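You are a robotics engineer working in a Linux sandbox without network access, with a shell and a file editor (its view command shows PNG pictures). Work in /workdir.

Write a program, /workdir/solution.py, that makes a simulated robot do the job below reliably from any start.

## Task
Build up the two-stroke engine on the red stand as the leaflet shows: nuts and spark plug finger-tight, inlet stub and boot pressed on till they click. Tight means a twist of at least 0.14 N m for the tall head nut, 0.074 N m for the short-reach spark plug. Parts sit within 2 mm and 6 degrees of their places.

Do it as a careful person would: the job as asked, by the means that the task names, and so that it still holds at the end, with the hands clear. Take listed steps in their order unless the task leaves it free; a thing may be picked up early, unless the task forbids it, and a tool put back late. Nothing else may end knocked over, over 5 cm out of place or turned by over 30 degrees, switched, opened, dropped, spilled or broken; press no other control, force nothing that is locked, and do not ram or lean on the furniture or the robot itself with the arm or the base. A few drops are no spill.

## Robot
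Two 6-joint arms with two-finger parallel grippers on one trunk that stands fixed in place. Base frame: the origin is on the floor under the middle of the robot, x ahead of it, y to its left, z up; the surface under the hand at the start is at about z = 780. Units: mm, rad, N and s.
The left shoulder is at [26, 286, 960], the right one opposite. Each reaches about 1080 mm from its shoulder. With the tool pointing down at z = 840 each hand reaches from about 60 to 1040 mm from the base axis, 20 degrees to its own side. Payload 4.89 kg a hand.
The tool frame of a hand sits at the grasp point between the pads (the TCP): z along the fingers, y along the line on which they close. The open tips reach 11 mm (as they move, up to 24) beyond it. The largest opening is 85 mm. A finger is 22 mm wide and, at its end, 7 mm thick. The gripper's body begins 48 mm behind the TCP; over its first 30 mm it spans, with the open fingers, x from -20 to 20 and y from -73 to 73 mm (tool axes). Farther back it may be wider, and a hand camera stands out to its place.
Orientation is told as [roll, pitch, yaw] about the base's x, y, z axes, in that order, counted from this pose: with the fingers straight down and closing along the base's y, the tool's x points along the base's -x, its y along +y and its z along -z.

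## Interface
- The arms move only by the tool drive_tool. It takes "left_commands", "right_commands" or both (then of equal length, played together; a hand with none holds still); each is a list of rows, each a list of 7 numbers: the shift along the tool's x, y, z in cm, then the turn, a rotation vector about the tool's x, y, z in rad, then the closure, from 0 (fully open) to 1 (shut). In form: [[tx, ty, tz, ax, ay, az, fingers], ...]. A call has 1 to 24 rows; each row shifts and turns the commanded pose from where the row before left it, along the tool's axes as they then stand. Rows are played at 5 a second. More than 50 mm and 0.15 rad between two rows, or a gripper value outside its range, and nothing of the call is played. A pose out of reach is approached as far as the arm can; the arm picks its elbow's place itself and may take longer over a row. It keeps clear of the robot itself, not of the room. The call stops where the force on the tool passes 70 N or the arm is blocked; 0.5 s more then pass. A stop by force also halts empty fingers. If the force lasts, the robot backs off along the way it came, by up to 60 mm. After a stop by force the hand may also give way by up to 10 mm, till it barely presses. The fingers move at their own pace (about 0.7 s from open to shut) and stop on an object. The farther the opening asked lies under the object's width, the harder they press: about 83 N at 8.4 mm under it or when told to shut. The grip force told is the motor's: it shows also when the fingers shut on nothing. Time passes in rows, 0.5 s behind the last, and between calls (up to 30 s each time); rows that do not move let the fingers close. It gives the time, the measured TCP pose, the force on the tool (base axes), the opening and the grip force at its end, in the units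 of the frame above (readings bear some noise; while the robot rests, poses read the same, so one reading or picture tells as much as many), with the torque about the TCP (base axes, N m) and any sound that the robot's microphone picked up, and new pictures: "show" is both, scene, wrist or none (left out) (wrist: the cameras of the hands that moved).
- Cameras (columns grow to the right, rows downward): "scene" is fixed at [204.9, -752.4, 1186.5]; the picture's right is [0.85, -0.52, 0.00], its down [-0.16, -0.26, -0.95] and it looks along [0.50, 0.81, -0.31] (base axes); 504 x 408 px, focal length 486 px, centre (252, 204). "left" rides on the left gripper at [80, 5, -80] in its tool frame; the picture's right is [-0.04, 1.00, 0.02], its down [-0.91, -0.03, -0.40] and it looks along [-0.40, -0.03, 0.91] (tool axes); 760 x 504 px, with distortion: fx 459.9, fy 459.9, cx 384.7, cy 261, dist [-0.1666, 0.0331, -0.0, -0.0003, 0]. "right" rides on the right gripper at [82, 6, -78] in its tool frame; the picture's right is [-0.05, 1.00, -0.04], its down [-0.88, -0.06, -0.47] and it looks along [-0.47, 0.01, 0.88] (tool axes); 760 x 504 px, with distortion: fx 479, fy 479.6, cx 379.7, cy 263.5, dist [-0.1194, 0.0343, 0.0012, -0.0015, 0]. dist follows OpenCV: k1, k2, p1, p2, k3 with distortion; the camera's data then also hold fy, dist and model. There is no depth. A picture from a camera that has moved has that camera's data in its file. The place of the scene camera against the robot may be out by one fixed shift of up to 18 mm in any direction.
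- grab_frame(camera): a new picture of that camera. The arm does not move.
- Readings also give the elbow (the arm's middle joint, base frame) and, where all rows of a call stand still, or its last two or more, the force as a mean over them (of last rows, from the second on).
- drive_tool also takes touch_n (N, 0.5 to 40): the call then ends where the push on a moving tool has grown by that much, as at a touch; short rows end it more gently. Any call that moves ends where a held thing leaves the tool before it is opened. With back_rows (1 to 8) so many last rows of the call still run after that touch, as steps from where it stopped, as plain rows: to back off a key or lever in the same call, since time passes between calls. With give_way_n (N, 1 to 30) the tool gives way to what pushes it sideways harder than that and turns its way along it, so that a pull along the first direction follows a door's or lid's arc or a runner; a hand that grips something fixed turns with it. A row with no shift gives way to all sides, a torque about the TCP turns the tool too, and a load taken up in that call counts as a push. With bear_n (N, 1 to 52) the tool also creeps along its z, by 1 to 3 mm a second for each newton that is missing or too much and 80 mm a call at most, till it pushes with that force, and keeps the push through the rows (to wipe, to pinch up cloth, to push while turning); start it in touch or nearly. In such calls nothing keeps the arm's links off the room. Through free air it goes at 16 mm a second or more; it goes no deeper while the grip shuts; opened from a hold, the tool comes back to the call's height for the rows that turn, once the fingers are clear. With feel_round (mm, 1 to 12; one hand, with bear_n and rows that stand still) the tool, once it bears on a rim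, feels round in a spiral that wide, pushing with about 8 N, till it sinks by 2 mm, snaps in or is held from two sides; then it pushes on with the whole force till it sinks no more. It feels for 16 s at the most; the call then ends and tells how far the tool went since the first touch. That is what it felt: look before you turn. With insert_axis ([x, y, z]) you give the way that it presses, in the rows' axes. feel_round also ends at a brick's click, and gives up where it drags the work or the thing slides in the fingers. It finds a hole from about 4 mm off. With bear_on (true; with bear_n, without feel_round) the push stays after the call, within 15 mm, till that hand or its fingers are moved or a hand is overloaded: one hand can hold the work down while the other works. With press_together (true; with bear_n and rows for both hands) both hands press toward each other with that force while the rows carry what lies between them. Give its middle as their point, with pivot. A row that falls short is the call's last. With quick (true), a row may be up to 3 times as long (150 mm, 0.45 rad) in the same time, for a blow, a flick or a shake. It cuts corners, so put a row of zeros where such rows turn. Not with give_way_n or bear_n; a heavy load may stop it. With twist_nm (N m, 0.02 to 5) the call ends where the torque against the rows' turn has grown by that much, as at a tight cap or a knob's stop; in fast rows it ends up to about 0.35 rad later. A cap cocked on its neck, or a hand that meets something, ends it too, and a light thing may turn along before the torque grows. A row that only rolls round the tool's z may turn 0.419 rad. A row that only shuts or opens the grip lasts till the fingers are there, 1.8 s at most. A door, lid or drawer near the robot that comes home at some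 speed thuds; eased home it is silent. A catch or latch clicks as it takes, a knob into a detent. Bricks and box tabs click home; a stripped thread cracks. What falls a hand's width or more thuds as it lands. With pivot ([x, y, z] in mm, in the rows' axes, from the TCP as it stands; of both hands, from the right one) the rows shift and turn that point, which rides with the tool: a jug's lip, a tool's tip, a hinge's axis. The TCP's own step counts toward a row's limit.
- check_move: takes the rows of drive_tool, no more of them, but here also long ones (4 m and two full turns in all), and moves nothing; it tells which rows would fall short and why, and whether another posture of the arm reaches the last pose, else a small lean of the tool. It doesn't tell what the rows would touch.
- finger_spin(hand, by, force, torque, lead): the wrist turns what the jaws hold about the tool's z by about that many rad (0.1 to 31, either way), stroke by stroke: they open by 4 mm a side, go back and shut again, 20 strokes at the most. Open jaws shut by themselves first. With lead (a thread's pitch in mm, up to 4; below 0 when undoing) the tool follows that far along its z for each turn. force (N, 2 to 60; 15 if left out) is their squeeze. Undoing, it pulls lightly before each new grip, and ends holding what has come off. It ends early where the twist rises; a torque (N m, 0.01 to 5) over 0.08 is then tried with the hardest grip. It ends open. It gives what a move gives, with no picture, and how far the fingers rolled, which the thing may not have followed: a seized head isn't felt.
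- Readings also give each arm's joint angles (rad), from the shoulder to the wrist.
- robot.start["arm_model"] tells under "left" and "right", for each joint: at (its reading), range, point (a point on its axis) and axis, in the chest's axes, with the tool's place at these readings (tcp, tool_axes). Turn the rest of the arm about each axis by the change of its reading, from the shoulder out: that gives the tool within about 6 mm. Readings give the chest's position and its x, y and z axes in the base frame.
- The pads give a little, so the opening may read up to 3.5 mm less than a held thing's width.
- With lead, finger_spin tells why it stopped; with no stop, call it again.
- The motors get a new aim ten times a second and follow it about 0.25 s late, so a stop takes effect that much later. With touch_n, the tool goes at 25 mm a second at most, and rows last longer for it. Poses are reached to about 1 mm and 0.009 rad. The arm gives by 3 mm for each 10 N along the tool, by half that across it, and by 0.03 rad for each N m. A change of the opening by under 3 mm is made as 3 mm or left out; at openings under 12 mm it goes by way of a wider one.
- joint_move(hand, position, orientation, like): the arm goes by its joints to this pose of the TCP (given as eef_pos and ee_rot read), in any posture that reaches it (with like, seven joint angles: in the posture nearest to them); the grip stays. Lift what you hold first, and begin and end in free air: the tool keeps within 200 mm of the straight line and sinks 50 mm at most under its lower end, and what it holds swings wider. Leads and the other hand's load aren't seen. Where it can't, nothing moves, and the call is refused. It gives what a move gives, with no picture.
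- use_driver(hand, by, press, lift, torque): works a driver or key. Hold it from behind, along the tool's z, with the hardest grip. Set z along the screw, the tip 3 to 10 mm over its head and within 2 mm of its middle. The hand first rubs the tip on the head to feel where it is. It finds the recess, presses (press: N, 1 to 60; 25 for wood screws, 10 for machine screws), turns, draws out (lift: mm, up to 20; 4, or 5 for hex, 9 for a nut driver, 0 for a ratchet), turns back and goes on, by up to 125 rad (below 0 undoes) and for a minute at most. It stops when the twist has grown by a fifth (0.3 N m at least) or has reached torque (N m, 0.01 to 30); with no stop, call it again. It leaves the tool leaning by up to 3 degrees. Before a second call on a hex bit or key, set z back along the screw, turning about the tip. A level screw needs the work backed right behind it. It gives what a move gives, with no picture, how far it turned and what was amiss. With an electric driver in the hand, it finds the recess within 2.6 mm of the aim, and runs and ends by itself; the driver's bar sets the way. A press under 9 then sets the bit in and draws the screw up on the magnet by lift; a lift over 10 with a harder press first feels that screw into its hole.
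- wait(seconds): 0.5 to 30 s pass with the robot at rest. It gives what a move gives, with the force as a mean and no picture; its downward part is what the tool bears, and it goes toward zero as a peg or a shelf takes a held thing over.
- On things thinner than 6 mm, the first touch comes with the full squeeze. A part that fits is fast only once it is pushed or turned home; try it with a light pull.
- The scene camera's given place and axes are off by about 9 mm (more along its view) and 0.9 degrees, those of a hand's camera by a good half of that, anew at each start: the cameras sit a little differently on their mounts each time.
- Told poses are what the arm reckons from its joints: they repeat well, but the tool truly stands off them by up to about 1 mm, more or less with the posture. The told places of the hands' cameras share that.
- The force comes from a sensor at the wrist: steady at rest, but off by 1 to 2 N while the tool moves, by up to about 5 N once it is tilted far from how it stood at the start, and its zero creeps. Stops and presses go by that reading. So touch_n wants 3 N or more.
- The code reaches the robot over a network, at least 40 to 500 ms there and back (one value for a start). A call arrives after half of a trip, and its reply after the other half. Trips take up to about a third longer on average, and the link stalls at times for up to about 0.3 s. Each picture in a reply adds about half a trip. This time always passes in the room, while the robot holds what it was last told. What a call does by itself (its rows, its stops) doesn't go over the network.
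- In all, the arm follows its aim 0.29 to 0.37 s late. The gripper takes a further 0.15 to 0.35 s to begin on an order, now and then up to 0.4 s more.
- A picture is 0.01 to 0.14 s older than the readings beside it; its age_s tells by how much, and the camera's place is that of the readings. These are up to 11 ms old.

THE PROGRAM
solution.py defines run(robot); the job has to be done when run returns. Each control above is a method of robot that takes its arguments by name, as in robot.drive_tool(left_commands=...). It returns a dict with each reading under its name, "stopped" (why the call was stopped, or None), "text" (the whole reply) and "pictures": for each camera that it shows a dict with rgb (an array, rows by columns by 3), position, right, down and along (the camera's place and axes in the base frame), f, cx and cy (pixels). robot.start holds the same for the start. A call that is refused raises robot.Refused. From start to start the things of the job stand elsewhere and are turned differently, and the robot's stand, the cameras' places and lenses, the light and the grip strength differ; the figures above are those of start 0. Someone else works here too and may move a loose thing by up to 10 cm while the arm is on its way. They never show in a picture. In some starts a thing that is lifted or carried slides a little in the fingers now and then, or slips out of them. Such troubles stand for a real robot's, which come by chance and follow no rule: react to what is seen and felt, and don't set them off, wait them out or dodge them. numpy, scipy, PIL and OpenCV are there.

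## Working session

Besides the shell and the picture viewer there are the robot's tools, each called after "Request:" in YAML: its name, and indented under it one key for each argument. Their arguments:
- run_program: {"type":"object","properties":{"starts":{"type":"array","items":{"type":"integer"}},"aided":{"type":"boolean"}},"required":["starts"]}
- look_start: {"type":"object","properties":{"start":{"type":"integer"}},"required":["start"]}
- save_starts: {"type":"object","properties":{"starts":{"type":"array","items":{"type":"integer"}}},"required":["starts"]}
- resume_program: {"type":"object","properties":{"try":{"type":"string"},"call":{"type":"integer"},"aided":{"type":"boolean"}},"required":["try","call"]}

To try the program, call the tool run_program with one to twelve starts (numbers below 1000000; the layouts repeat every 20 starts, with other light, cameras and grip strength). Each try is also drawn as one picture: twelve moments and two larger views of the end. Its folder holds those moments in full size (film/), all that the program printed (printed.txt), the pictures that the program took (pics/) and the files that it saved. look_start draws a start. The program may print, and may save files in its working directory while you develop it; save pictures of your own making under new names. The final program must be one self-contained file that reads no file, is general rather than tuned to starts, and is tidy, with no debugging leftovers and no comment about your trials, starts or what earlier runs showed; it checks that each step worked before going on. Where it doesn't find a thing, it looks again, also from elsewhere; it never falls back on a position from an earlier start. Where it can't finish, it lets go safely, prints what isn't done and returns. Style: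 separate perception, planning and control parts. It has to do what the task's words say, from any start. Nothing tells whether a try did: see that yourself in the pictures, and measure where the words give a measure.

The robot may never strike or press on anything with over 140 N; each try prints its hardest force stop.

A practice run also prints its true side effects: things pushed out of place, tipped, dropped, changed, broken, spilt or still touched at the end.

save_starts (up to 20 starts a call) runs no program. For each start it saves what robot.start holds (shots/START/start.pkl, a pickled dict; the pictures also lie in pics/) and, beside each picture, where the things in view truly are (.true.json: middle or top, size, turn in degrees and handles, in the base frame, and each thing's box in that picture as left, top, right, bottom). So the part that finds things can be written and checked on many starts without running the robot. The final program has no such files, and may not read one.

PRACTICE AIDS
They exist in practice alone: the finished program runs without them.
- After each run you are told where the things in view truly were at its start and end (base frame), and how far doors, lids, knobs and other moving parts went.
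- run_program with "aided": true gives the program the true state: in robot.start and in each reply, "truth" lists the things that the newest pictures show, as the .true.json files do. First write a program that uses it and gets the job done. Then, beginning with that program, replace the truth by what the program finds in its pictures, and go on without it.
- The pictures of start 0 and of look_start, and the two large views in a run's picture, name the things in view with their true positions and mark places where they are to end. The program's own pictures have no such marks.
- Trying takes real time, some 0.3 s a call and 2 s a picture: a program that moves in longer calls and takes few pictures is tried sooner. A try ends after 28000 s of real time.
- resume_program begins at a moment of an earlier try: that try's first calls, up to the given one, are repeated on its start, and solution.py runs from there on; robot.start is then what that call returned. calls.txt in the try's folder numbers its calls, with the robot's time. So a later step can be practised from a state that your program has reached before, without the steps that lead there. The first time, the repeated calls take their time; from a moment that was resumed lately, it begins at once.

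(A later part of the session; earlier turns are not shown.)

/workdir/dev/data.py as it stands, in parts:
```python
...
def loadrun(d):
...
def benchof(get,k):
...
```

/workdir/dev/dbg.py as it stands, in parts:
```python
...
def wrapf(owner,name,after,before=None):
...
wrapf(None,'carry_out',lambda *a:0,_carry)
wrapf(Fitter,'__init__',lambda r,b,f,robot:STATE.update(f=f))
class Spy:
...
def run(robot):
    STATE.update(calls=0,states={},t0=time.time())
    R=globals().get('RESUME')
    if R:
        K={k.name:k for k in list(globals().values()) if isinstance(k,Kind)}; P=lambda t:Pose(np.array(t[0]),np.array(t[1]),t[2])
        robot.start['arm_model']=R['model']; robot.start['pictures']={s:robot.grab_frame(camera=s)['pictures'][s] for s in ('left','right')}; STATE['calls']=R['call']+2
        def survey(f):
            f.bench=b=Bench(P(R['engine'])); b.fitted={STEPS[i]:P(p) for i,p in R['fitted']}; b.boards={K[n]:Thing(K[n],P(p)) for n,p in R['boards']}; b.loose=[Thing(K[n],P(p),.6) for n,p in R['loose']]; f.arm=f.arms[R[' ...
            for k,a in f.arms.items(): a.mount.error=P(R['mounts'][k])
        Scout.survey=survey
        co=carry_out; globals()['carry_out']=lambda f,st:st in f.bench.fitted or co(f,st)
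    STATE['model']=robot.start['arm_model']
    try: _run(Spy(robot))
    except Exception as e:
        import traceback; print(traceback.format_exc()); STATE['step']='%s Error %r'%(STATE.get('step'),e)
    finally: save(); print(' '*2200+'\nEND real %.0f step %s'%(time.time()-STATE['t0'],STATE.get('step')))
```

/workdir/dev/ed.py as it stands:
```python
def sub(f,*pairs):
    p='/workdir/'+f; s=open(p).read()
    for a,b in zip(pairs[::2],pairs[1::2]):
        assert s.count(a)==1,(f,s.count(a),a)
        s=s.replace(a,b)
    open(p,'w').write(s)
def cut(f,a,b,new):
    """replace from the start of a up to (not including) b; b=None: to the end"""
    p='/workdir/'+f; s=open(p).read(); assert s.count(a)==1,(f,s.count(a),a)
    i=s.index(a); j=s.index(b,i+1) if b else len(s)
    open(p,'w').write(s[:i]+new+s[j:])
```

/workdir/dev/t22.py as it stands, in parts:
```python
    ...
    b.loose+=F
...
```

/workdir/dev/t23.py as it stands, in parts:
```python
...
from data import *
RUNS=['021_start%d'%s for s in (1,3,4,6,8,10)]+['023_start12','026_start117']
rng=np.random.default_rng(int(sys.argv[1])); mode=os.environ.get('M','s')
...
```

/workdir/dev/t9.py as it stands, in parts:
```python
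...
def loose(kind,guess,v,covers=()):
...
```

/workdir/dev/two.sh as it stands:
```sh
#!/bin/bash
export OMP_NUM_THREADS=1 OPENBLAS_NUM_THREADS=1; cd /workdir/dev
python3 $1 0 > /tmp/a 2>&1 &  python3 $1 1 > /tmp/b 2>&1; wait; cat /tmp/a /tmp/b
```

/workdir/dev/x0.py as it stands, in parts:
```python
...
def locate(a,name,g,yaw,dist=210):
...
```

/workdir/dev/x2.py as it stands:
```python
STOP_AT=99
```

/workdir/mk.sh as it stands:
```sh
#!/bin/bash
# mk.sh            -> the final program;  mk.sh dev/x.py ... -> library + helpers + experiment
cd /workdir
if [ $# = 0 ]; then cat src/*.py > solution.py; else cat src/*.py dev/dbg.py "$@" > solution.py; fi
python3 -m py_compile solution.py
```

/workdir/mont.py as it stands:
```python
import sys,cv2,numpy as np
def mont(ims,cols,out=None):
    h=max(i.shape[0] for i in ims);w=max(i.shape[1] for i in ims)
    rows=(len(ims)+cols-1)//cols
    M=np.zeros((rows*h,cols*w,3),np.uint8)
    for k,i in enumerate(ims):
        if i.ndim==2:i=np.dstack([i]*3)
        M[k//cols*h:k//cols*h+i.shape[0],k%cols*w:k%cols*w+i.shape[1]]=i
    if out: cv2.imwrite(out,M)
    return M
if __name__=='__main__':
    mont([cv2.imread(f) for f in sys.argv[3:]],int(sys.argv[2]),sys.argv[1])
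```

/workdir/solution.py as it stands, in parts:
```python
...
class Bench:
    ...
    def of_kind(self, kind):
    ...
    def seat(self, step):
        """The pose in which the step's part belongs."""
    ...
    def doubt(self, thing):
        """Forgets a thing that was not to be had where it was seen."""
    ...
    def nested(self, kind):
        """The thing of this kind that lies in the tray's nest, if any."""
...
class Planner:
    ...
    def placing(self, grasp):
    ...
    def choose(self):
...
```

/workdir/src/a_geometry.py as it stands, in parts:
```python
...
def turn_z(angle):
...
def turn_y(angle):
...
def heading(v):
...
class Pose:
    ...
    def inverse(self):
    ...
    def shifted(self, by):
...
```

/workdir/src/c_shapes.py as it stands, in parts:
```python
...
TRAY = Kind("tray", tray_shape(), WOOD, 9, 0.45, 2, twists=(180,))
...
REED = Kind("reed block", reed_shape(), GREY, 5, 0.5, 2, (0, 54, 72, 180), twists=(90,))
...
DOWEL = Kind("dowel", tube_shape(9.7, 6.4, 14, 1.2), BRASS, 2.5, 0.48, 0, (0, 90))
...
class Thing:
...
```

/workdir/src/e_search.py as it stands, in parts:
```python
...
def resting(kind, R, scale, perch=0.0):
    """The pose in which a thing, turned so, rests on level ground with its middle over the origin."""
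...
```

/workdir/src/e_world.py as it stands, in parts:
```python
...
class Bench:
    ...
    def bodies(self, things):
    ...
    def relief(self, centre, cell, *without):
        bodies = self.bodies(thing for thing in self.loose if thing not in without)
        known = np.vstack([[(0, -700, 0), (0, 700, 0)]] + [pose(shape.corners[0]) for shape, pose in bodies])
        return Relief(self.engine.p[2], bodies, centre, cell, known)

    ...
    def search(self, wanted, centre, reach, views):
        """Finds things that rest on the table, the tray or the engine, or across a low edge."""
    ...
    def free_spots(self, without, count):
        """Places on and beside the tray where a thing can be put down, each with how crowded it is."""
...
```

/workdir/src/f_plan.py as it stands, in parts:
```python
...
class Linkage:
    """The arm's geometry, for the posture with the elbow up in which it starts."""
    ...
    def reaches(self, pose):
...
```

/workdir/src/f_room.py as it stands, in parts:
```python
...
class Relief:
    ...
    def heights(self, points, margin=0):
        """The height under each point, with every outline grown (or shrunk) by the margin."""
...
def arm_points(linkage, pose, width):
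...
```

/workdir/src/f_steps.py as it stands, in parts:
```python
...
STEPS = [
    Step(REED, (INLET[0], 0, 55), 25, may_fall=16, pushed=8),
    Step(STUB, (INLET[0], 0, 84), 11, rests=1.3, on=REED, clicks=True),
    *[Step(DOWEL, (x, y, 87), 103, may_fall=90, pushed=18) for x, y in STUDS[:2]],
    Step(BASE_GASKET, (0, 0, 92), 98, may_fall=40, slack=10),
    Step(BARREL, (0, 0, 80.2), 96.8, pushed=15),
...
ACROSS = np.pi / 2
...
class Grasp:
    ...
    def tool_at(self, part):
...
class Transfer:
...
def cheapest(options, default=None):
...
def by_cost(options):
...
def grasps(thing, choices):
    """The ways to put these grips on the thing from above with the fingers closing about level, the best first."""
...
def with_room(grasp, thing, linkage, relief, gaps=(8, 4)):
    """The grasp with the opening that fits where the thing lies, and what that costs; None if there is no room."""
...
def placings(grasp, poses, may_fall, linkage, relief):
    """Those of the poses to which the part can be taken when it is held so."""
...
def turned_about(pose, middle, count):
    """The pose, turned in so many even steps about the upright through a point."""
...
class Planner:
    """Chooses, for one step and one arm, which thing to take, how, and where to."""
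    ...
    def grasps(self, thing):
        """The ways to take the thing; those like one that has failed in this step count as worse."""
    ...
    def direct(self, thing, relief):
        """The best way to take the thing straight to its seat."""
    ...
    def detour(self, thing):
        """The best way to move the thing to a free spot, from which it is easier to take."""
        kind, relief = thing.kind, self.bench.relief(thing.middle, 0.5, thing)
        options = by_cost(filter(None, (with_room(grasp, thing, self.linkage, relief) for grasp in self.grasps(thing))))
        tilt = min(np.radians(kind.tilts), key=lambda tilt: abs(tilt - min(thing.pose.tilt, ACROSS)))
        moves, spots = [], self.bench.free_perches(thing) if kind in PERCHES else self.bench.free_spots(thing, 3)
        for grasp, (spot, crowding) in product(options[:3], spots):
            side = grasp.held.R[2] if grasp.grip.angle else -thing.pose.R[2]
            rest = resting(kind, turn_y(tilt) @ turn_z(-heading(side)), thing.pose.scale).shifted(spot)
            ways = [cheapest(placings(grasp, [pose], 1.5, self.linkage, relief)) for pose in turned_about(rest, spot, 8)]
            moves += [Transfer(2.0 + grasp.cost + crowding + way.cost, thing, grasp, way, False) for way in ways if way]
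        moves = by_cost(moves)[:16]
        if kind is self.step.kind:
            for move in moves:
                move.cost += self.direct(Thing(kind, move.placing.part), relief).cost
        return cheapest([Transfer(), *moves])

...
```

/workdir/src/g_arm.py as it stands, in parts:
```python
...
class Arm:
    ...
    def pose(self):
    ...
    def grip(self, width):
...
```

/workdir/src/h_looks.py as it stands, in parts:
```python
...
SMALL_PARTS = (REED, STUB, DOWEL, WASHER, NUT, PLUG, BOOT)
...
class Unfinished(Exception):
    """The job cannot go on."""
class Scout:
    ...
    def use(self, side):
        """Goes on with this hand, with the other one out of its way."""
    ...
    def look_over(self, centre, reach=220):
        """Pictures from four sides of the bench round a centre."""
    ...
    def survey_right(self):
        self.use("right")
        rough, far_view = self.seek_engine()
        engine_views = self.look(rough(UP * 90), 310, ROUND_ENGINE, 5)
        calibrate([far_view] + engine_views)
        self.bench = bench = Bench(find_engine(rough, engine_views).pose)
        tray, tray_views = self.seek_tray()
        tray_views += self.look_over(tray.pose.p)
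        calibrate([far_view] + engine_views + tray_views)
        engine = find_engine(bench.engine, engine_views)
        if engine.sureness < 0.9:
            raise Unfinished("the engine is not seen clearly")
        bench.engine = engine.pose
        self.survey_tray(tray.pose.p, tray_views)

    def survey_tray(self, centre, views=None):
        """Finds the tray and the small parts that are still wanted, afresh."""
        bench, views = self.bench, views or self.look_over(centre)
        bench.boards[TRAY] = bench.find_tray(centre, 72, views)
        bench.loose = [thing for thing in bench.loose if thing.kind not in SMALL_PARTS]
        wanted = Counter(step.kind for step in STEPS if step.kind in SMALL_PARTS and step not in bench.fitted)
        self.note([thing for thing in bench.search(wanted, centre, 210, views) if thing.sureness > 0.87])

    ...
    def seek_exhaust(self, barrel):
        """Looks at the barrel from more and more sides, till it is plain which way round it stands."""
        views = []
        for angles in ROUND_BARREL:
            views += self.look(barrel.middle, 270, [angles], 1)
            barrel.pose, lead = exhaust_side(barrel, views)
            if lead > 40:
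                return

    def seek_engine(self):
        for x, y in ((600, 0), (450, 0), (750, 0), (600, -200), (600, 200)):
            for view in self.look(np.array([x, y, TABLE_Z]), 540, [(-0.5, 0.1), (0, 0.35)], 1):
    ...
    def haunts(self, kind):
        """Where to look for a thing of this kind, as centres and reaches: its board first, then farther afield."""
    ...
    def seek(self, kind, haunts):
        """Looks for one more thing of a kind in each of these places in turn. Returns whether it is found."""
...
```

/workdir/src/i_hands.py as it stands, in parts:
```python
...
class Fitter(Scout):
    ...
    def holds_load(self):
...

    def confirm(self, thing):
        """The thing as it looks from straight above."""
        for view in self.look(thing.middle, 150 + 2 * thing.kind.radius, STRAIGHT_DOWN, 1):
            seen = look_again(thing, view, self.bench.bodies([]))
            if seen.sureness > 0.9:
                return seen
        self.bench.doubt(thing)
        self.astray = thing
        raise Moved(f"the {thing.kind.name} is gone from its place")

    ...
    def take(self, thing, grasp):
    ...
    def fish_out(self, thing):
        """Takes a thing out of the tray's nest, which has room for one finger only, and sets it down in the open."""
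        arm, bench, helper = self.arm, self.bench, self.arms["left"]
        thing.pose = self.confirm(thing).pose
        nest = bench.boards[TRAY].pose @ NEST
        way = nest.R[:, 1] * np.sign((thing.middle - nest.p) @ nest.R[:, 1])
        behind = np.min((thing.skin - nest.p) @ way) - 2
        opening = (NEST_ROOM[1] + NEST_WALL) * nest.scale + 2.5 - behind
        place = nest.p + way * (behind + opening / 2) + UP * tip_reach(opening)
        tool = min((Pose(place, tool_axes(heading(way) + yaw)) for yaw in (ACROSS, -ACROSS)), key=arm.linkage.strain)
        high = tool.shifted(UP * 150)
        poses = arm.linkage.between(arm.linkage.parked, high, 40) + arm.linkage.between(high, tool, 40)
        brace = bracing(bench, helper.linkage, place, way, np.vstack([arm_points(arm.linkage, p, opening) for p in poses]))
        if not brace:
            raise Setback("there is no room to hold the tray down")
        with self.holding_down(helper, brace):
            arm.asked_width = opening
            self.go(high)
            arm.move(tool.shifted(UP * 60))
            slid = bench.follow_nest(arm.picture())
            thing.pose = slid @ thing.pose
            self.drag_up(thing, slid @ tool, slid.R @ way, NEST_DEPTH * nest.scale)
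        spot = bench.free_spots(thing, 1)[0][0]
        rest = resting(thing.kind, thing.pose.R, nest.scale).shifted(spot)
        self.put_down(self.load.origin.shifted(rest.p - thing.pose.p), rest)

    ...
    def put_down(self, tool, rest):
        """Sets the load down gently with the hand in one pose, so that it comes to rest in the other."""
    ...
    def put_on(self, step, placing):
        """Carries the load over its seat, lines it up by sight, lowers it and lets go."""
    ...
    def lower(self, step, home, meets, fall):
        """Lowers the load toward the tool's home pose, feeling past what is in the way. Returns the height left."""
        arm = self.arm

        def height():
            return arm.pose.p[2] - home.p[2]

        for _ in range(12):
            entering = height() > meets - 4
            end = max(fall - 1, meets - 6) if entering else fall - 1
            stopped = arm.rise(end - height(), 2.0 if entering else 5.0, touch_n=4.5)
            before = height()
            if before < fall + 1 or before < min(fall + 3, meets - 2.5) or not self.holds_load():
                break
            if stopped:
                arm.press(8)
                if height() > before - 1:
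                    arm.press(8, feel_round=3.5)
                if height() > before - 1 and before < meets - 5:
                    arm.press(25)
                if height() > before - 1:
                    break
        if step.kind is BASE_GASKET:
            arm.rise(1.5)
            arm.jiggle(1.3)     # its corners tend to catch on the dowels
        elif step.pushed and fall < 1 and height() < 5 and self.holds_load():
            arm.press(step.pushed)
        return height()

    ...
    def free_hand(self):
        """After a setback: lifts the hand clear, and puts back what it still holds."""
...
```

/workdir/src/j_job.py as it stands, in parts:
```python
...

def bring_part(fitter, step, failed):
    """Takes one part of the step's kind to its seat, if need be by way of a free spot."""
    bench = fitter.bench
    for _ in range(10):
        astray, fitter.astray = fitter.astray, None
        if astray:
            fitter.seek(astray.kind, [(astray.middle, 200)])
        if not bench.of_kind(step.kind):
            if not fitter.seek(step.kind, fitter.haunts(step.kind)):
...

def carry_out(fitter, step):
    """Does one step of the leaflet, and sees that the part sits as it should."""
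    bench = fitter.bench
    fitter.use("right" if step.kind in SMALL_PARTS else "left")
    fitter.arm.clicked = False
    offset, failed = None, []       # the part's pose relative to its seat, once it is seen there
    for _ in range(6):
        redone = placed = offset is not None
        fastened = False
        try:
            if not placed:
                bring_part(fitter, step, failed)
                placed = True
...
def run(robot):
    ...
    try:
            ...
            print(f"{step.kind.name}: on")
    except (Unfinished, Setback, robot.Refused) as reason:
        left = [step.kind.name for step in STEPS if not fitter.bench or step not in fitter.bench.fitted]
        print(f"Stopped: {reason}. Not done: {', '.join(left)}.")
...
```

```bash
cd /workdir/dev && cat > t41.py <<'EOF'
from data import *
r,st,kind,c,g=[('143',3,DOWEL,(723,-69,788),[42,43,44,45]),('151',0,REED,(673,-569,804),[31,32,33,34])][int(sys.argv[1])]
G=loadrun('033_start'+r); b=benchof(G,st); b.loose=[t for t in b.loose if t.kind is not kind]; V=[G(i) for i in g]
t=b.search({kind:1},np.array(c,float)+(20,-30,0),120,V)[0]; b.loose.append(t)
lk=Linkage(G.L['states'][0]['model']['right'],np.array([0,0,960.])); P=Planner(b,STEPS[st],lk); rel=b.relief(t.middle,.5,t)
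print(r,b.engine.R.T@t.pose.axis,t.pose.R[2],b.boards[TRAY].pose.inverse()(t.middle)); o=[]
for g in P.grasps(t):
    tool=g.tool_at(t.pose); pts=arm_points(lk,tool,min(g.width+4,85)); rr=rel.heights(pts,0)-pts[:,2]; i=rr.argmax()
    o.append((rr.max(),'a%.2f s%g E%d'%(g.grip.angle,g.grip.aside,g.grip.endwise),b.engine.R.T@tool.axis,lk.reaches(tool),tool.inverse()(pts[i]).round(),b.engine.inverse()(pts[i]).round(),(with_room(g,t,lk,rel) or Transfer()).cost))
for x in sorted(o,key=lambda x:x[0])[:6]: print('%.1f'%x[0],*x[1:])
print(len(o),P.detour(t).cost)
EOF
./two.sh t41.py
```

```text
143 [-1.   -0.02  0.  ] [-1. -0.  0.] [-206.57   87.14   16.85]
-1.3 a1.57 s0 E1 [ 0.   -0.26 -0.97] True [ -9. -16.  24.] [105.  54.  13.] 2.4047834976277254
-1.3 a-1.57 s0 E1 [ 0.   -0.26 -0.97] True [ 9. 16. 24.] [105.  54.  13.] 2.94664772139611
0.5 a1.57 s7 E1 [ 0.   -0.26 -0.97] True [ -9. -16.  24.] [104.  61.  11.] 2.6047403419467665
0.5 a-1.57 s-7 E1 [ 0.   -0.26 -0.97] True [ 9. 16. 24.] [104.  61.  11.] 3.147054847080234
0.8 a1.57 s0 E1 [ 0.01 -0.5  -0.87] True [ -9. -16.  24.] [105.  53.  11.] inf
0.8 a-1.57 s0 E1 [ 0.01 -0.5  -0.87] False [ 9. 16. 24.] [105.  53.  11.] inf
52 inf
151 [-0.68  0.26 -0.68] [ 0.73 -0.03 -0.68] [258.79   6.2   19.54]
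21.0 a-2.30 s-7 E0 [ 0.01 -0.03 -1.  ] True [-11.  32.  19.] [ 535. -127.   12.] inf
34.2 a-2.30 s0 E0 [ 0.01 -0.03 -1.  ] True [-11.  32.  19.] [ 541. -130.   13.] inf
111.2 a2.30 s7 E0 [ 0.01 -0.03 -1.  ] True [108. -24. -66.] [ 624. -170.  104.] inf
124.4 a2.30 s0 E0 [ 0.01 -0.03 -1.  ] True [108. -24. -66.] [ 631. -173.  104.] inf
4 inf
```

```bash
cd /workdir/dev && cat >> t41.py <<'EOF'
print([(s.round(),round(c,1),rel.heights(s[None])[0]-s[2]) for s,c in b.free_spots(t,3)], t.middle)
opts=by_cost(filter(None,(with_room(g,t,lk,rel) for g in P.grasps(t))))
for g in opts[:2]:
  for spot,c in b.free_spots(t,3):
    rest=resting(kind,turn_y(ACROSS)@turn_z(-heading(g.held.R[2])),t.pose.scale).shifted(spot)
    W=[cheapest(placings(g,[p],1.5,lk,rel)) for p in turned_about(rest,spot,8)]
    print([w and round(w.cost,1) for w in W],[w and round(P.direct(Thing(kind,w.part),rel).cost,1) for w in W])
for k,v in P._placings.items():
    if v: print(k[0].angle,round(v.cost,1),round(v.fall))
print(b.engine.p,np.degrees(b.engine.yaw))
EOF
python3 t41.py 0 | tail -n +8
```

```text
52 inf
[(array([ 727., -424.,  773.]), np.float64(0.4), np.float64(8.47412109375)), (array([ 689., -424.,  773.]), np.float64(0.4), np.float64(8.47412109375)), (array([ 652., -433.,  773.]), np.float64(0.4), np.float64(8.47412109375))] [722.14 -69.02 788.4 ]
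[None, None, None, None, None, None, None, None] [None, None, None, None, None, None, None, None]
[None, None, None, None, None, None, None, None] [None, None, None, None, None, None, None, None]
[None, None, None, None, None, None, None, None] [None, None, None, None, None, None, None, None]
[None, None, None, None, None, None, None, None] [None, None, None, None, None, None, None, None]
[None, None, None, None, None, None, None, None] [None, None, None, None, None, None, None, None]
[None, None, None, None, None, None, None, None] [None, None, None, None, None, None, None, None]
[683.07  15.02 772.53] -92.03972053703868
```

```bash
cd /workdir && python3 - <<'EOF'
import sys; sys.path.insert(0,'/workdir/dev')
from ed import *
sub('src/f_steps.py','''        for grasp, (spot, crowding) in product(options[:3], spots):
''','''        relief = self.bench.relief(spots[0][0], 0.5, thing) if spots else None
        for grasp, (spot, crowding) in product(options[:3], spots):
''')
sub('src/e_world.py','''        known = np.vstack([[(0, -700, 0), (0, 700, 0)]] + [pose(shape.corners[0]) for shape, pose in bodies])
''','''        known = np.vstack([[(0, -700, 0), (0, 700, 0)]] + [pose(shape.corners[0]) for shape, pose in self.bodies(self.loose)])
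''')
sub('dev/t23.py',"for s in (1,3,4,6,8,10)]+","for s in (3,6,8,10)]+['033_start141','033_start144']+","]*3):","]*4):")
EOF
time M=r timeout 570 dev/two.sh t23.py | sed 's/ [0-9]*:/ /g; s/ t[0-9]* |/ |/g'
```

```text
3 reed b 7 oX oX 6 | 3 inlet  2 5 4 5 | 3 dowel d6 oX d6 6 | 3 washer s1.2d1 s1.0d1 s1.2d1 s1.0d1 | 3 nut 2 1 d1 d1 | 3 spark  d0 2 2 0 | 3 boot d0 d0 1 d0 | 3 base g s1.2d1 s1.0d1 s1.2d1 s1.0d1 | 3 head g s1.0d0 s1.0d0 s1.0d0 s1.0d0 | 
8 reed b 5 d5 d5 5 | 8 inlet  26 2 3 d2 | 8 dowel d6 d6 6 d6 | 8 washer s1.2d1 s1.2d1 s1.2d1 s1.2d1 | 8 nut 1 1 d1 oX | 8 spark  3 1 2 1 | 8 boot 2 0 0 0 | 8 base g s1.0d2 s1.0d2 s1.0d2 os1.0d2 | 8 head g s1.2d0 s1.2d0 oX s1.0d0 | 
141 reed b 7 d6 7 7 | 141 inlet  4 5 d2 d2 | 141 dowel oX 5 8 d5 | 141 washer s1.0d1 s1.0d1 oX oX | 141 nut d1 1 d1 d1 | 141 spark  d0 0 d0 0 | 141 boot 1 0 d0 d0 | 141 base g s1.0d1 s1.0d1 s1.0d1 s1.0d1 | 141 head g s1.2d2 s1.0d2 os1.0d2 s1.2d2 | 
12 reed b oX 7 oX 7 | 12 inlet  6 d2 d2 d2 | 12 dowel d8 8 8 9 | 12 washer s1.2d1 s1.2d1 s1.0d1 s1.2d1 | 12 nut d1 d1 d1 d1 | 12 spark  0 0 1 0 | 12 boot 5 d0 d0 d0 | 12 base g s1.0d1 s1.0d1 s1.0d1 oX | 12 head g s1.0d1 s1.0d1 s1.0d1 s1.0d1 | 
6 reed b oX oX oX 5 | 6 inlet  oX d2 2 d2 | 6 dowel oX d4 d4 d4 | 6 washer s1.0d1 s1.0d1 s1.0d1 s1.0d1 | 6 nut 4 1 d1 1 | 6 spark  5 0 2 1 | 6 boot 0 d0 0 d0 | 6 base g s1.0d1 s1.0d1 s1.2d1 oX | 6 head g s1.0d0 s1.0d0 s1.0d0 s1.0d0 | 
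10 reed b oX 5 5 9 | 10 inlet  2 5 2 d2 | 10 dowel 6 oX 6 d5 | 10 washer s1.0d1 s1.2d1 s1.0d1 s1.2d1 | 10 nut d1 d1 d1 d1 | 10 spark  0 d0 0 1 | 10 boot d0 d0 3 1 | 10 base g s1.0d2 s1.2d2 s1.0d2 s1.0d2 | 10 head g s1.0d0 s1.0d0 s1.0d0 s1.0d0 | 
144 reed b 5 5 d5 oX | 144 inlet  2 d2 2 3 | 144 dowel d6 7 d6 6 | 144 washer s1.0d1 s1.0d1 s1.0d1 oX | 144 nut 2 1 1 2 | 144 spark  2 d0 d0 d0 | 144 boot d0 d0 1 d0 | 144 base g s1.0d2 s1.0d2 s1.0d2 s1.0d2 | 144 head g s1.0d0 s1.0d0 oX s1.0d0 | 
117 reed b 5 5 d5 5 | 117 inlet  d2 2 6 3 | 117 dowel d10 d10 oX 10 | 117 washer s1.0d1 s1.2d1 s1.0d1 s1.2d1 | 117 nut d1 d1 oX 1 | 117 spark  0 1 0 0 | 117 boot d0 1 d0 0 | 117 base g s1.0d4 s1.0d4 s1.0d4 s1.0d4 | 117 head g oX os1.0d2 os1.0d2 s1.0d2 | 
real	4m3.359s
user	7m46.630s
sys	0m5.962s
```

```bash
cd /workdir && cat > /tmp/e4.py <<'EOF'
import sys; sys.path.insert(0,'/workdir/dev')
from ed import *
cut('src/j_job.py','def bring_part','def carry_out','''def fetch(fitter, step, failed):
    """Takes up one part of the step's kind, if need be by way of a free spot. Returns how it can go on its seat."""
    bench = fitter.bench
    for _ in range(12):
        fitter.locate(step.kind)
        for arm in sorted(fitter.arms.values(), key=lambda arm: arm is not fitter.arm):
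            planner = Planner(bench, step, arm.linkage, failed)
            transfer = planner.choose()
            if transfer.thing:
                break
        try:
            if transfer.thing:
                fitter.use(arm.side)
                fitter.take(transfer.thing, transfer.grasp)
                if transfer.to_seat:
                    return planner.placing(fitter.load.grasp) or transfer.placing
                fitter.put_down(fitter.load.grasp.tool_at(transfer.placing.part), transfer.placing.part)
            elif bench.nested(step.kind):
                fitter.fish_out(bench.nested(step.kind))
                fitter.survey_tray()
            else:
                print(f"  the fingers cannot get at the {step.kind.name}")
                for thing in bench.of_kind(step.kind):
                    bench.doubt(thing)
        except Moved as news:
            print(f"  {news}")
        except Setback as setback:
            print(f"  {setback}")
            fitter.free_hand()
            if transfer.thing:
                failed.append((transfer.grasp.grip, transfer.grasp.tool_at(transfer.thing.pose)))
            if step.kind in SMALL_PARTS and not fitter.astray:
                fitter.survey_tray()
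    raise Unfinished(f"the {step.kind.name} could not be taken")


''')
sub('src/j_job.py','''    fitter.arm.clicked = False
''','''    for arm in fitter.arms.values():
        arm.clicked = False
''','bring_part(fitter, step, failed)','fitter.put_on(step, fetch(fitter, step, failed))')
sub('src/h_looks.py','''        self.survey_tray(tray.pose.p, tray_views)
''','''        self.survey_tray(tray_views)
''','''        bench.engine = engine.pose
''','''        bench.engine, bench.boards[TRAY] = engine.pose, tray
''','''    def survey_tray(self, centre, views=None):
''','''    def survey_tray(self, views=None):
''','''        bench, views = self.bench, views or self.look_over(centre)
''','''        bench, centre = self.bench, self.bench.boards[TRAY].pose.p
        views = views or self.look_over(centre)
''','''            if lead > 40:
                return
''','''            if lead > 40:
                return
        if lead < 0:
            self.bench.doubt(barrel)    # it is upside down, or no barrel at all
''')
sub('src/i_hands.py','''    def confirm(self, thing):''','''    def locate(self, kind):
        """Looks for what has got away, and sees to it that a thing of this kind is known."""
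        astray, self.astray = self.astray, None
        if astray:
            self.seek(astray.kind, [(astray.middle, 200)])
        if not self.bench.of_kind(kind) and not self.seek(kind, self.haunts(kind)):
            raise Unfinished(f"the {kind.name} is not found")

    def confirm(self, thing):''',
'''        arm, bench, helper = self.arm, self.bench, self.arms["left"]
''','''        self.use("right")
        arm, bench, helper = self.arm, self.bench, self.arms["left"]
''',
'''            if before < fall + 1 or before < min(fall + 3, meets - 2.5) or not self.holds_load():
''','''            if before < max(fall + 1, min(fall + 3, meets - 2.5)) or "blocked" in (stopped or "") or not self.holds_load():
''')
EOF
python3 /tmp/e4.py && ./mk.sh dev/x2.py; python3 -m pyflakes solution.py 2>&1 | head
```

```text
python3.13: No module named pyflakes
```

```bash
cd /workdir && python3 - <<'EOF'
import sys; sys.path.insert(0,'/workdir/dev')
from ed import *
sub('src/j_job.py','''    except (Unfinished, Setback, robot.Refused) as reason:
''','''    except Exception as reason:     # whatever it is, the hand has to let go safely
''')
sub('dev/dbg.py',"wrapf(Fitter,'__init__'","""def _tb(f):
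    import sys,traceback
    e=sys.exc_info()[1]
    if e and not isinstance(e,(Setback,Unfinished)): print('  Error',traceback.format_exc()); STATE['step']='%s Error %r'%(STATE.get('step'),e)
    if isinstance(e,Unfinished): STATE['why']=str(e)
wrapf(Fitter,'free_hand',lambda *a:0,_tb)
wrapf(Fitter,'__init__'""","""print(' '*2200+'\\nEND real %.0f step %s'%(time.time()-STATE['t0'],STATE.get('step')))""","""print(' '*2700+'\\nEND real %.0f step %s %s'%(time.time()-STATE['t0'],STATE.get('step'),STATE.get('why','')))""")
EOF
./mk.sh dev/x2.py; (nohup dev/two.sh t22.py > /tmp/t22.out 2>&1 &)
```

```text
(no output)
```

Request:
run_program:
  starts: [203,204,205,207,209,210,211,214,215,216,217,218]

```text
start 203: the program ran to its end; ended at 1816 s after 801 calls; force stops 0; side effects: none; picture: runs/035_start203/film.png
truly, at the start (base frame, mm): reed valve block middle [725.0, -141.0, 791.0], turned 134.0 degrees; green base gasket middle [596.0, 234.0, 795.0], turned -93.0 degrees; finned cylinder barrel middle [775.0, 234.0, 818.0], turned -143.0 degrees; copper head gasket middle [604.0, 350.0, 795.0], turned -89.0 degrees; cylinder head middle [736.0, 358.0, 802.0], turned -81.0 degrees; hollow dowel middle [763.0, -300.0, 787.0], turned 176.0 degrees; head washer middle [547.0, -185.0, 790.0], turned -74.0 degrees; hollow dowel middle [575.0, -180.0, 787.0], turned -83.0 degrees; head washer middle [548.0, -227.0, 790.0], turned 96.0 degrees; head washer middle [548.0, -268.0, 790.0], turned 87.0 degrees; head washer middle [548.0, -309.0, 790.0], turned 113.0 degrees; rubber inlet stub middle [722.0, -291.0, 796.0], turned 72.0 degrees; tall head nut middle [685.0, -362.0, 787.0], turned 113.0 degrees; tall head nut middle [507.0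, -351.0, 778.0], turned 173.0 degrees; tall head nut middle [670.0, -260.0, 787.0], turned 77.0 degrees; tall head nut middle [525.0, -202.0, 787.0], turned 48.0 degrees
truly, at the end (base frame, mm): reed valve block middle [681.0, -54.0, 843.0], turned -92.0 degrees; finned cylinder barrel middle [677.0, 15.0, 885.0], turned -92.0 degrees; cylinder head middle [683.0, 15.0, 934.0], turned -92.0 degrees; rubber inlet stub middle [681.0, -54.0, 867.0], turned -166.0 degrees; tall head nut middle [709.0, -12.0, 951.0], turned -110.0 degrees; tall head nut middle [658.0, 42.0, 951.0], turned -133.0 degrees; tall head nut middle [656.0, -10.0, 951.0], turned 174.0 degrees; short-reach spark plug middle [683.0, 15.0, 953.0], turned -99.0 degrees; spark plug boot middle [683.0, 15.0, 978.0], turned -138.0 degrees
                                                                                                                                                                                                                                                                                                                                                                                                                                                                                                                                                                                                                                                                                                                                                                                                                                                                                                                                                                                                                                                                                                                                                                                                                                                                                                                                                                                                                                                                                                                                                                                                                                      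                                                                                                                                                                                                                                                                                                                                                                                                                                                                                                                                                                                                                                                                                                                                                                                                                                                                                                                                      
END real 5034 step 17

start 204: the program ran to its end; ended at 2092 s after 876 calls; force stops 0; side effects: none; picture: runs/035_start204/film.png
truly, at the start (base frame, mm): reed valve block middle [701.0, -363.0, 810.0], turned 145.0 degrees; green base gasket middle [654.0, 208.0, 804.0], turned -100.0 degrees; finned cylinder barrel middle [767.0, 167.0, 830.0], turned 107.0 degrees; copper head gasket middle [674.0, 336.0, 803.0], turned -90.0 degrees; cylinder head middle [817.0, 312.0, 811.0], turned -100.0 degrees; hollow dowel middle [773.0, -337.0, 797.0], turned -58.0 degrees; head washer middle [581.0, -205.0, 800.0], turned -93.0 degrees; head washer middle [575.0, -250.0, 800.0], turned -76.0 degrees; head washer middle [569.0, -295.0, 800.0], turned -110.0 degrees; head washer middle [563.0, -341.0, 800.0], turned 98.0 degrees; rubber inlet stub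 middle [695.0, -300.0, 806.0], turned -88.0 degrees; tall head nut middle [648.0, -252.0, 797.0], turned 17.0 degrees; tall head nut middle [648.0, -310.0, 797.0], turned -3.0 degrees; tall head nut middle [562.0, -391.0, 797.0], turned -45.0 degrees; tall head nut middle [736.0, -417.0, 797.0], turned 126.0 degrees; short-reach spark plug middle [763.0, -365.0, 800.0], turned -146.0 degrees
truly, at the end (base frame, mm): reed valve block middle [703.0, -108.0, 858.0], turned -96.0 degrees; finned cylinder barrel middle [704.0, -32.0, 905.0], turned -96.0 degrees; cylinder head middle [710.0, -32.0, 960.0], turned 84.0 degrees; head washer middle [684.0, 0.0, 967.0], turned -90.0 degrees; head washer middle [736.0, -64.0, 967.0], turned -63.0 degrees; head washer middle [679.0, -58.0, 967.0], turned 39.0 degrees; rubber inlet stub middle [703.0, -108.0, 884.0], turned -22.0 degrees; tall head nut middle [685.0, 0.0, 978.0], turned 70.0 degrees; tall head nut middle [737.0, -64.0, 978.0], turned 75.0 degrees; tall head nut middle [679.0, -58.0, 978.0], turned 120.0 degrees; short-reach spark plug middle [710.0, -32.0, 980.0], turned -155.0 degrees; spark plug boot middle [710.0, -32.0, 1008.0], turned -150.0 degrees
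                                                                                                                                                                                                                                                                                                                                                                                                                                                                                                                                                                                                                                                                                                                                                                                                                                                                                                                                                                                                                                                                                                                                                                                                                                                                                                                                                                                                                                                                                                                                                                                                                                                                                                                                                                                                                                                                                                                                                                                                                                                                                                                                                                                                                                                                                                                                                                                                                                                                                                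                                                                            
END real 5554 step 17

start 205: the program ran to its end; ended at 1882 s after 914 calls; force stops 0; side effects: none; picture: runs/035_start205/film.png
truly, at the start (base frame, mm): reed valve block middle [601.0, -326.0, 814.0], turned 4.0 degrees; green base gasket middle [606.0, 187.0, 812.0], turned -101.0 degrees; finned cylinder barrel middle [790.0, 98.0, 833.0], turned -31.0 degrees; copper head gasket middle [631.0, 315.0, 811.0], turned 68.0 degrees; cylinder head middle [755.0, 292.0, 818.0], turned 22.0 degrees; hollow dowel middle [642.0, -355.0, 801.0], turned -168.0 degrees; head washer middle [529.0, -201.0, 804.0], turned 87.0 degrees; hollow dowel middle [606.0, -384.0, 801.0], turned 178.0 degrees; head washer middle [516.0, -240.0, 804.0], turned -112.0 degrees; head washer middle [504.0, -279.0, 804.0], turned 66.0 degrees; head washer middle [491.0, -319.0, 804.0], turned 87.0 degrees; rubber inlet stub middle [643.0, -248.0, 810.0], turned -65.0 degrees; tall head nut middle [485.0, -150.0, 793.0], turned -117.0 degrees; tall head nut middle [706.0, -412.0, 793.0], turned -4.0 degrees; tall head nut middle [713.0, -366.0, 796.0], turned -139.0 degrees; tall head nut middle [482.0, -362.0, 801.0], turned 95.0 degrees
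truly, at the end (base frame, mm): reed valve block middle [657.0, -122.0, 857.0], turned 77.0 degrees; finned cylinder barrel middle [667.0, -54.0, 899.0], turned -103.0 degrees; cylinder head middle [673.0, -55.0, 948.0], turned -103.0 degrees; head washer middle [693.0, -86.0, 954.0], turned 85.0 degrees; head washer middle [653.0, -23.0, 954.0], turned -98.0 degrees; head washer middle [641.0, -74.0, 954.0], turned 134.0 degrees; rubber inlet stub middle [657.0, -122.0, 880.0], turned 0.0 degrees; tall head nut middle [641.0, -74.0, 964.0], turned 47.0 degrees; tall head nut middle [704.0, -35.0, 964.0], turned -69.0 degrees; tall head nut middle [653.0, -23.0, 964.0], turned 119.0 degrees; tall head nut middle [693.0, -86.0, 964.0], turned 27.0 degrees; short-reach spark plug middle [673.0, -55.0, 966.0], turned 177.0 degrees; spark plug boot middle [673.0, -55.0, 991.0], turned -160.0 degrees
                                                                                                                                                                                                                                                                                                                                                                                                                                                                                                                                                                                                                                                                                                                                                                                                                                                                                                                                                                                                                                                                                                                                                                                                                                                                                                                                                                                                                                                                                                                                               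                                                                                                                                                                                                                                                                                                                                                                                                                                                                                                                                                                                                                                                                                                                                                                                                                                                                                                                                                                                                                             
END real 6297 step 17

start 207: the program ran to its end; ended at 1361 s after 543 calls; force stops 0; side effects: none; picture: runs/035_start207/film.png
truly, at the start (base frame, mm): reed valve block middle [600.0, -295.0, 804.0], turned -78.0 degrees; green base gasket middle [580.0, 264.0, 806.0], turned -93.0 degrees; finned cylinder barrel middle [766.0, 281.0, 831.0], turned 125.0 degrees; copper head gasket middle [585.0, 384.0, 806.0], turned -81.0 degrees; cylinder head middle [713.0, 393.0, 814.0], turned 59.0 degrees; hollow dowel middle [634.0, -216.0, 800.0], turned -31.0 degrees; head washer middle [546.0, -74.0, 803.0], turned -101.0 degrees; hollow dowel middle [568.0, -120.0, 800.0], turned 0.0 degrees; head washer middle [541.0, -117.0, 803.0], turned -79.0 degrees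; head washer middle [535.0, -159.0, 803.0], turned -112.0 degrees; head washer middle [529.0, -202.0, 803.0], turned -93.0 degrees; rubber inlet stub middle [668.0, -204.0, 809.0], turned -165.0 degrees; tall head nut middle [671.0, -152.0, 800.0], turned -65.0 degrees; tall head nut middle [585.0, -89.0, 800.0], turned -37.0 degrees; tall head nut middle [509.0, -197.0, 800.0], turned -34.0 degrees; tall head nut middle [730.0, -270.0, 800.0], turned 90.0 degrees
truly, at the end (base frame, mm): reed valve block middle [668.0, 8.0, 858.0], turned -93.0 degrees; green base gasket middle [580.0, 264.0, 806.0], turned -93.0 degrees; finned cylinder barrel middle [766.0, 281.0, 831.0], turned 125.0 degrees; copper head gasket middle [585.0, 384.0, 806.0], turned -81.0 degrees; cylinder head middle [713.0, 393.0, 814.0], turned 59.0 degrees; hollow dowel middle [646.0, 110.0, 878.0], turned -54.0 degrees; head washer middle [547.0, -74.0, 803.0], turned -102.0 degrees; hollow dowel middle [628.0, 105.0, 801.0], turned -76.0 degrees; head washer middle [542.0, -117.0, 803.0], turned -80.0 degrees; head washer middle [535.0, -159.0, 803.0], turned -113.0 degrees; head washer middle [528.0, -202.0, 803.0], turned -94.0 degrees; rubber inlet stub middle [668.0, 8.0, 882.0], turned -95.0 degrees; tall head nut middle [668.0, -157.0, 799.0], turned -147.0 degrees; tall head nut middle [584.0, -93.0, 799.0], turned -119.0 degrees; tall head nut middle [505.0, -200.0, 799.0], turned -120.0 degrees; tall head nut middle [725.0, -272.0, 799.0], turned 169.0 degrees
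                                                                                                                                                                                                                                                                                                                                                                                                                                                                                                                                                                                                                                                                                                                                                                                                                                                                                                                                                                                                                                                                                                                                                                                                                                                                                                                                                                                                                                                                                                                                                                                                                                                                                                                                                                                                                                                                                                                                                                                                                                                                                                                                                                                                                                                                                                                                                                                                                                                                                                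                                                 
END real 2307 step 3 the dowel could not be taken

start 209: the program ran to its end; ended at 1674 s after 831 calls; force stops 0; side effects: none; picture: runs/035_start209/film.png
truly, at the start (base frame, mm): reed valve block middle [343.0, -225.0, 807.0], turned 154.0 degrees; green base gasket middle [350.0, 295.0, 803.0], turned -87.0 degrees; finned cylinder barrel middle [550.0, 289.0, 826.0], turned 22.0 degrees; copper head gasket middle [342.0, 425.0, 803.0], turned 113.0 degrees; cylinder head middle [485.0, 434.0, 810.0], turned -87.0 degrees; hollow dowel middle [538.0, -67.0, 794.0], turned -12.0 degrees; head washer middle [355.0, -51.0, 797.0], turned 97.0 degrees; hollow dowel middle [442.0, -107.0, 794.0], turned 149.0 degrees; head washer middle [355.0, -93.0, 797.0], turned 82.0 degrees; head washer middle [355.0, -137.0, 797.0], turned -95.0 degrees; head washer middle [355.0, -180.0, 797.0], turned -89.0 degrees; rubber inlet stub middle [491.0, -140.0, 803.0], turned 94.0 degrees; tall head nut middle [421.0, -175.0, 794.0], turned 71.0 degrees; tall head nut middle [563.0, -154.0, 794.0], turned 145.0 degrees; tall head nut middle [493.0, -193.0, 794.0], turned 176.0 degrees; tall head nut middle [507.0, -258.0, 785.0], turned 100.0 degrees
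truly, at the end (base frame, mm): reed valve block middle [480.0, 45.0, 852.0], turned -87.0 degrees; finned cylinder barrel middle [469.0, 116.0, 895.0], turned -86.0 degrees; cylinder head middle [475.0, 116.0, 946.0], turned 94.0 degrees; rubber inlet stub middle [480.0, 45.0, 876.0], turned 157.0 degrees; tall head nut middle [504.0, 91.0, 964.0], turned -68.0 degrees; tall head nut middle [446.0, 142.0, 964.0], turned -94.0 degrees; tall head nut middle [449.0, 87.0, 964.0], turned -39.0 degrees; tall head nut middle [501.0, 145.0, 964.0], turned -85.0 degrees; short-reach spark plug middle [475.0, 116.0, 966.0], turned -152.0 degrees; spark plug boot middle [475.0, 116.0, 991.0], turned -140.0 degrees
                                                                                                                                                                                                                                                                                                                                                                                                                                                                                                                                                                                                                                                                                                                                                                                                                                                                                                                                                                                                                                                                                                                                                                                                                                                                                                                                                                                                                                                                                                                                                                                                                                                                                                                                                 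                                                                                                                                                                                                                                                                                                                                                                                                                                                                                                                                                                                                                                                                                                                                                                                                                           
END real 4718 step 17

start 210: the program ran to its end; ended at 2609 s after 832 calls; force stops 0; side effects: te dowel2 on the floor; picture: runs/035_start210/film.png
truly, at the start (base frame, mm): reed valve block middle [642.0, -90.0, 796.0], turned 68.0 degrees; green base gasket middle [565.0, 308.0, 801.0], turned -101.0 degrees; finned cylinder barrel middle [740.0, 236.0, 828.0], turned 22.0 degrees; copper head gasket middle [591.0, 423.0, 801.0], turned -105.0 degrees; cylinder head middle [714.0, 397.0, 809.0], turned -101.0 degrees; hollow dowel middle [606.0, -180.0, 794.0], turned -77.0 degrees; head washer middle [465.0, -112.0, 797.0], turned -100.0 degrees; hollow dowel middle [466.0, -302.0, 794.0], turned -93.0 degrees; head washer middle [459.0, -158.0, 797.0], turned -95.0 degrees; head washer middle [452.0, -204.0, 797.0], turned 72.0 degrees; head washer middle [446.0, -250.0, 797.0], turned 91.0 degrees; rubber inlet stub middle [534.0, -237.0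, 804.0], turned 154.0 degrees; tall head nut middle [518.0, -92.0, 794.0], turned 116.0 degrees; tall head nut middle [616.0, -214.0, 794.0], turned 0.0 degrees; tall head nut middle [543.0, -179.0, 794.0], turned 45.0 degrees; tall head nut middle [586.0, -215.0, 794.0], turned 12.0 degrees
truly, at the end (base frame, mm): reed valve block middle [651.0, -25.0, 857.0], turned 73.0 degrees; green base gasket middle [565.0, 308.0, 801.0], turned -101.0 degrees; finned cylinder barrel middle [740.0, 236.0, 828.0], turned 22.0 degrees; copper head gasket middle [591.0, 423.0, 801.0], turned -105.0 degrees; cylinder head middle [714.0, 397.0, 809.0], turned -101.0 degrees; head washer middle [465.0, -112.0, 797.0], turned -100.0 degrees; head washer middle [459.0, -158.0, 797.0], turned -95.0 degrees; head washer middle [452.0, -204.0, 797.0], turned 72.0 degrees; head washer middle [446.0, -250.0, 797.0], turned 91.0 degrees; rubber inlet stub middle [651.0, -25.0, 883.0], turned -168.0 degrees; tall head nut middle [475.0, -380.0, 784.0], turned 127.0 degrees; tall head nut middle [616.0, -214.0, 794.0], turned 0.0 degrees; tall head nut middle [543.0, -179.0, 794.0], turned 45.0 degrees; tall head nut middle [565.0, -393.0, 784.0], turned 175.0 degrees; short-reach spark plug middle [585.0, -331.0, 798.0], turned 86.0 degrees; spark plug boot middle [670.0, -274.0, 798.0], turned 38.0 degrees
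                                                                                                                                                                                                                                                                                                                                                                                                                                                                                                                                                                                                                                                                                                                                                                                                                                                                                                                                                                                                                                                                                                                                                                                                                                                                                                                                                                                                                                                                                                                                                                                                                                                                                                                                                                                                                                                                                                                                                                                                                                                                                                                                                                                                                                                                                                                                                                                                                                                                                                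                                                 
END real 3315 step 3 the dowel could not be taken

start 211: the program ran to its end; ended at 1928 s after 939 calls; force stops 0; side effects: none; picture: runs/035_start211/film.png
truly, at the start (base frame, mm): reed valve block middle [693.0, -164.0, 803.0], turned 10.0 degrees; green base gasket middle [498.0, 129.0, 808.0], turned -81.0 degrees; finned cylinder barrel middle [639.0, 152.0, 831.0], turned -81.0 degrees; copper head gasket middle [477.0, 258.0, 808.0], turned 113.0 degrees; cylinder head middle [614.0, 269.0, 815.0], turned -37.0 degrees; hollow dowel middle [792.0, -423.0, 791.0], turned -108.0 degrees; head washer middle [529.0, -258.0, 802.0], turned 107.0 degrees; hollow dowel middle [652.0, -293.0, 799.0], turned 19.0 degrees; head washer middle [534.0, -300.0, 802.0], turned -82.0 degrees; head washer middle [540.0, -342.0, 802.0], turned -104.0 degrees; head washer middle [546.0, -384.0, 802.0], turned 91.0 degrees; rubber inlet stub middle [755.0, -330.0, 808.0], turned -128.0 degrees; tall head nut middle [661.0, -268.0, 799.0], turned -116.0 degrees; tall head nut middle [536.0, -370.0, 799.0], turned -93.0 degrees; tall head nut middle [605.0, -434.0, 799.0], turned -35.0 degrees; tall head nut middle [582.0, -400.0, 799.0], turned 168.0 degrees
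truly, at the end (base frame, mm): reed valve block middle [651.0, -114.0, 856.0], turned -68.0 degrees; finned cylinder barrel middle [619.0, -51.0, 899.0], turned -67.0 degrees; cylinder head middle [625.0, -49.0, 949.0], turned -68.0 degrees; head washer middle [610.0, -83.0, 955.0], turned -151.0 degrees; rubber inlet stub middle [651.0, -114.0, 880.0], turned -37.0 degrees; tall head nut middle [640.0, -13.0, 966.0], turned -119.0 degrees; tall head nut middle [610.0, -83.0, 966.0], turned -128.0 degrees; tall head nut middle [660.0, -63.0, 966.0], turned -176.0 degrees; tall head nut middle [590.0, -34.0, 966.0], turned -178.0 degrees; short-reach spark plug middle [625.0, -49.0, 968.0], turned 134.0 degrees; spark plug boot middle [625.0, -49.0, 993.0], turned -89.0 degrees
                                                                                                                                                                                                                                                                                                                                                                                                                                                                                                                                                                                                                                                                                                                                                                                                                                                                                                                                                                                                                                                                                                                                                                                                                                                                                                                                                                                                                                                                                                                                                                                                                                                                       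                                                                                                                                                                                                                                                                                                                                                                                                                                                                                                                                                                                                                                                                                                                                                                                                                                                                                                     
END real 5313 step 17

start 214: the program ran to its end; ended at 2244 s after 897 calls; force stops 0; side effects: none; picture: runs/035_start214/film.png
truly, at the start (base frame, mm): reed valve block middle [372.0, -312.0, 816.0], turned -143.0 degrees; green base gasket middle [293.0, 205.0, 813.0], turned -87.0 degrees; finned cylinder barrel middle [492.0, 253.0, 835.0], turned 75.0 degrees; copper head gasket middle [288.0, 334.0, 813.0], turned 88.0 degrees; cylinder head middle [435.0, 348.0, 820.0], turned -155.0 degrees; hollow dowel middle [422.0, -203.0, 803.0], turned -83.0 degrees; hollow dowel middle [389.0, -187.0, 803.0], turned 0.0 degrees; rubber inlet stub middle [445.0, -158.0, 812.0], turned -72.0 degrees; tall head nut middle [345.0, -370.0, 803.0], turned -100.0 degrees; tall head nut middle [442.0, -221.0, 803.0], turned 40.0 degrees; tall head nut middle [436.0, -275.0, 803.0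], turned -98.0 degrees; short-reach spark plug middle [422.0, -370.0, 806.0], turned -31.0 degrees; spark plug boot middle [523.0, -344.0, 807.0], turned 97.0 degrees; stand-mounted crankcase middle [451.0, 0.0, 879.0], turned -100.0 degrees; creased paper towel middle [688.0, -455.0, 790.0], its own corners [[624.0, -404.0, 789.0], [656.0, -513.0, 789.0], [772.0, -500.0, 788.0], [756.0, -421.0, 789.0]], 100% lying open; long paper towel middle [676.0, -391.0, 790.0], its own corners [[580.0, -319.0, 788.0], [570.0, -418.0, 788.0], [771.0, -421.0, 791.0], [698.0, -328.0, 791.0]], 100% lying open
truly, at the end (base frame, mm): reed valve block middle [441.0, -56.0, 860.0], turned -100.0 degrees; finned cylinder barrel middle [447.0, 14.0, 903.0], turned -100.0 degrees; cylinder head middle [453.0, 13.0, 953.0], turned 81.0 degrees; rubber inlet stub middle [441.0, -56.0, 884.0], turned 33.0 degrees; tall head nut middle [484.0, 35.0, 969.0], turned 134.0 degrees; tall head nut middle [475.0, -18.0, 969.0], turned 159.0 degrees; tall head nut middle [422.0, -9.0, 969.0], turned 143.0 degrees; tall head nut middle [431.0, 44.0, 969.0], turned -162.0 degrees; short-reach spark plug middle [453.0, 13.0, 971.0], turned 87.0 degrees; spark plug boot middle [453.0, 13.0, 997.0], turned -140.0 degrees
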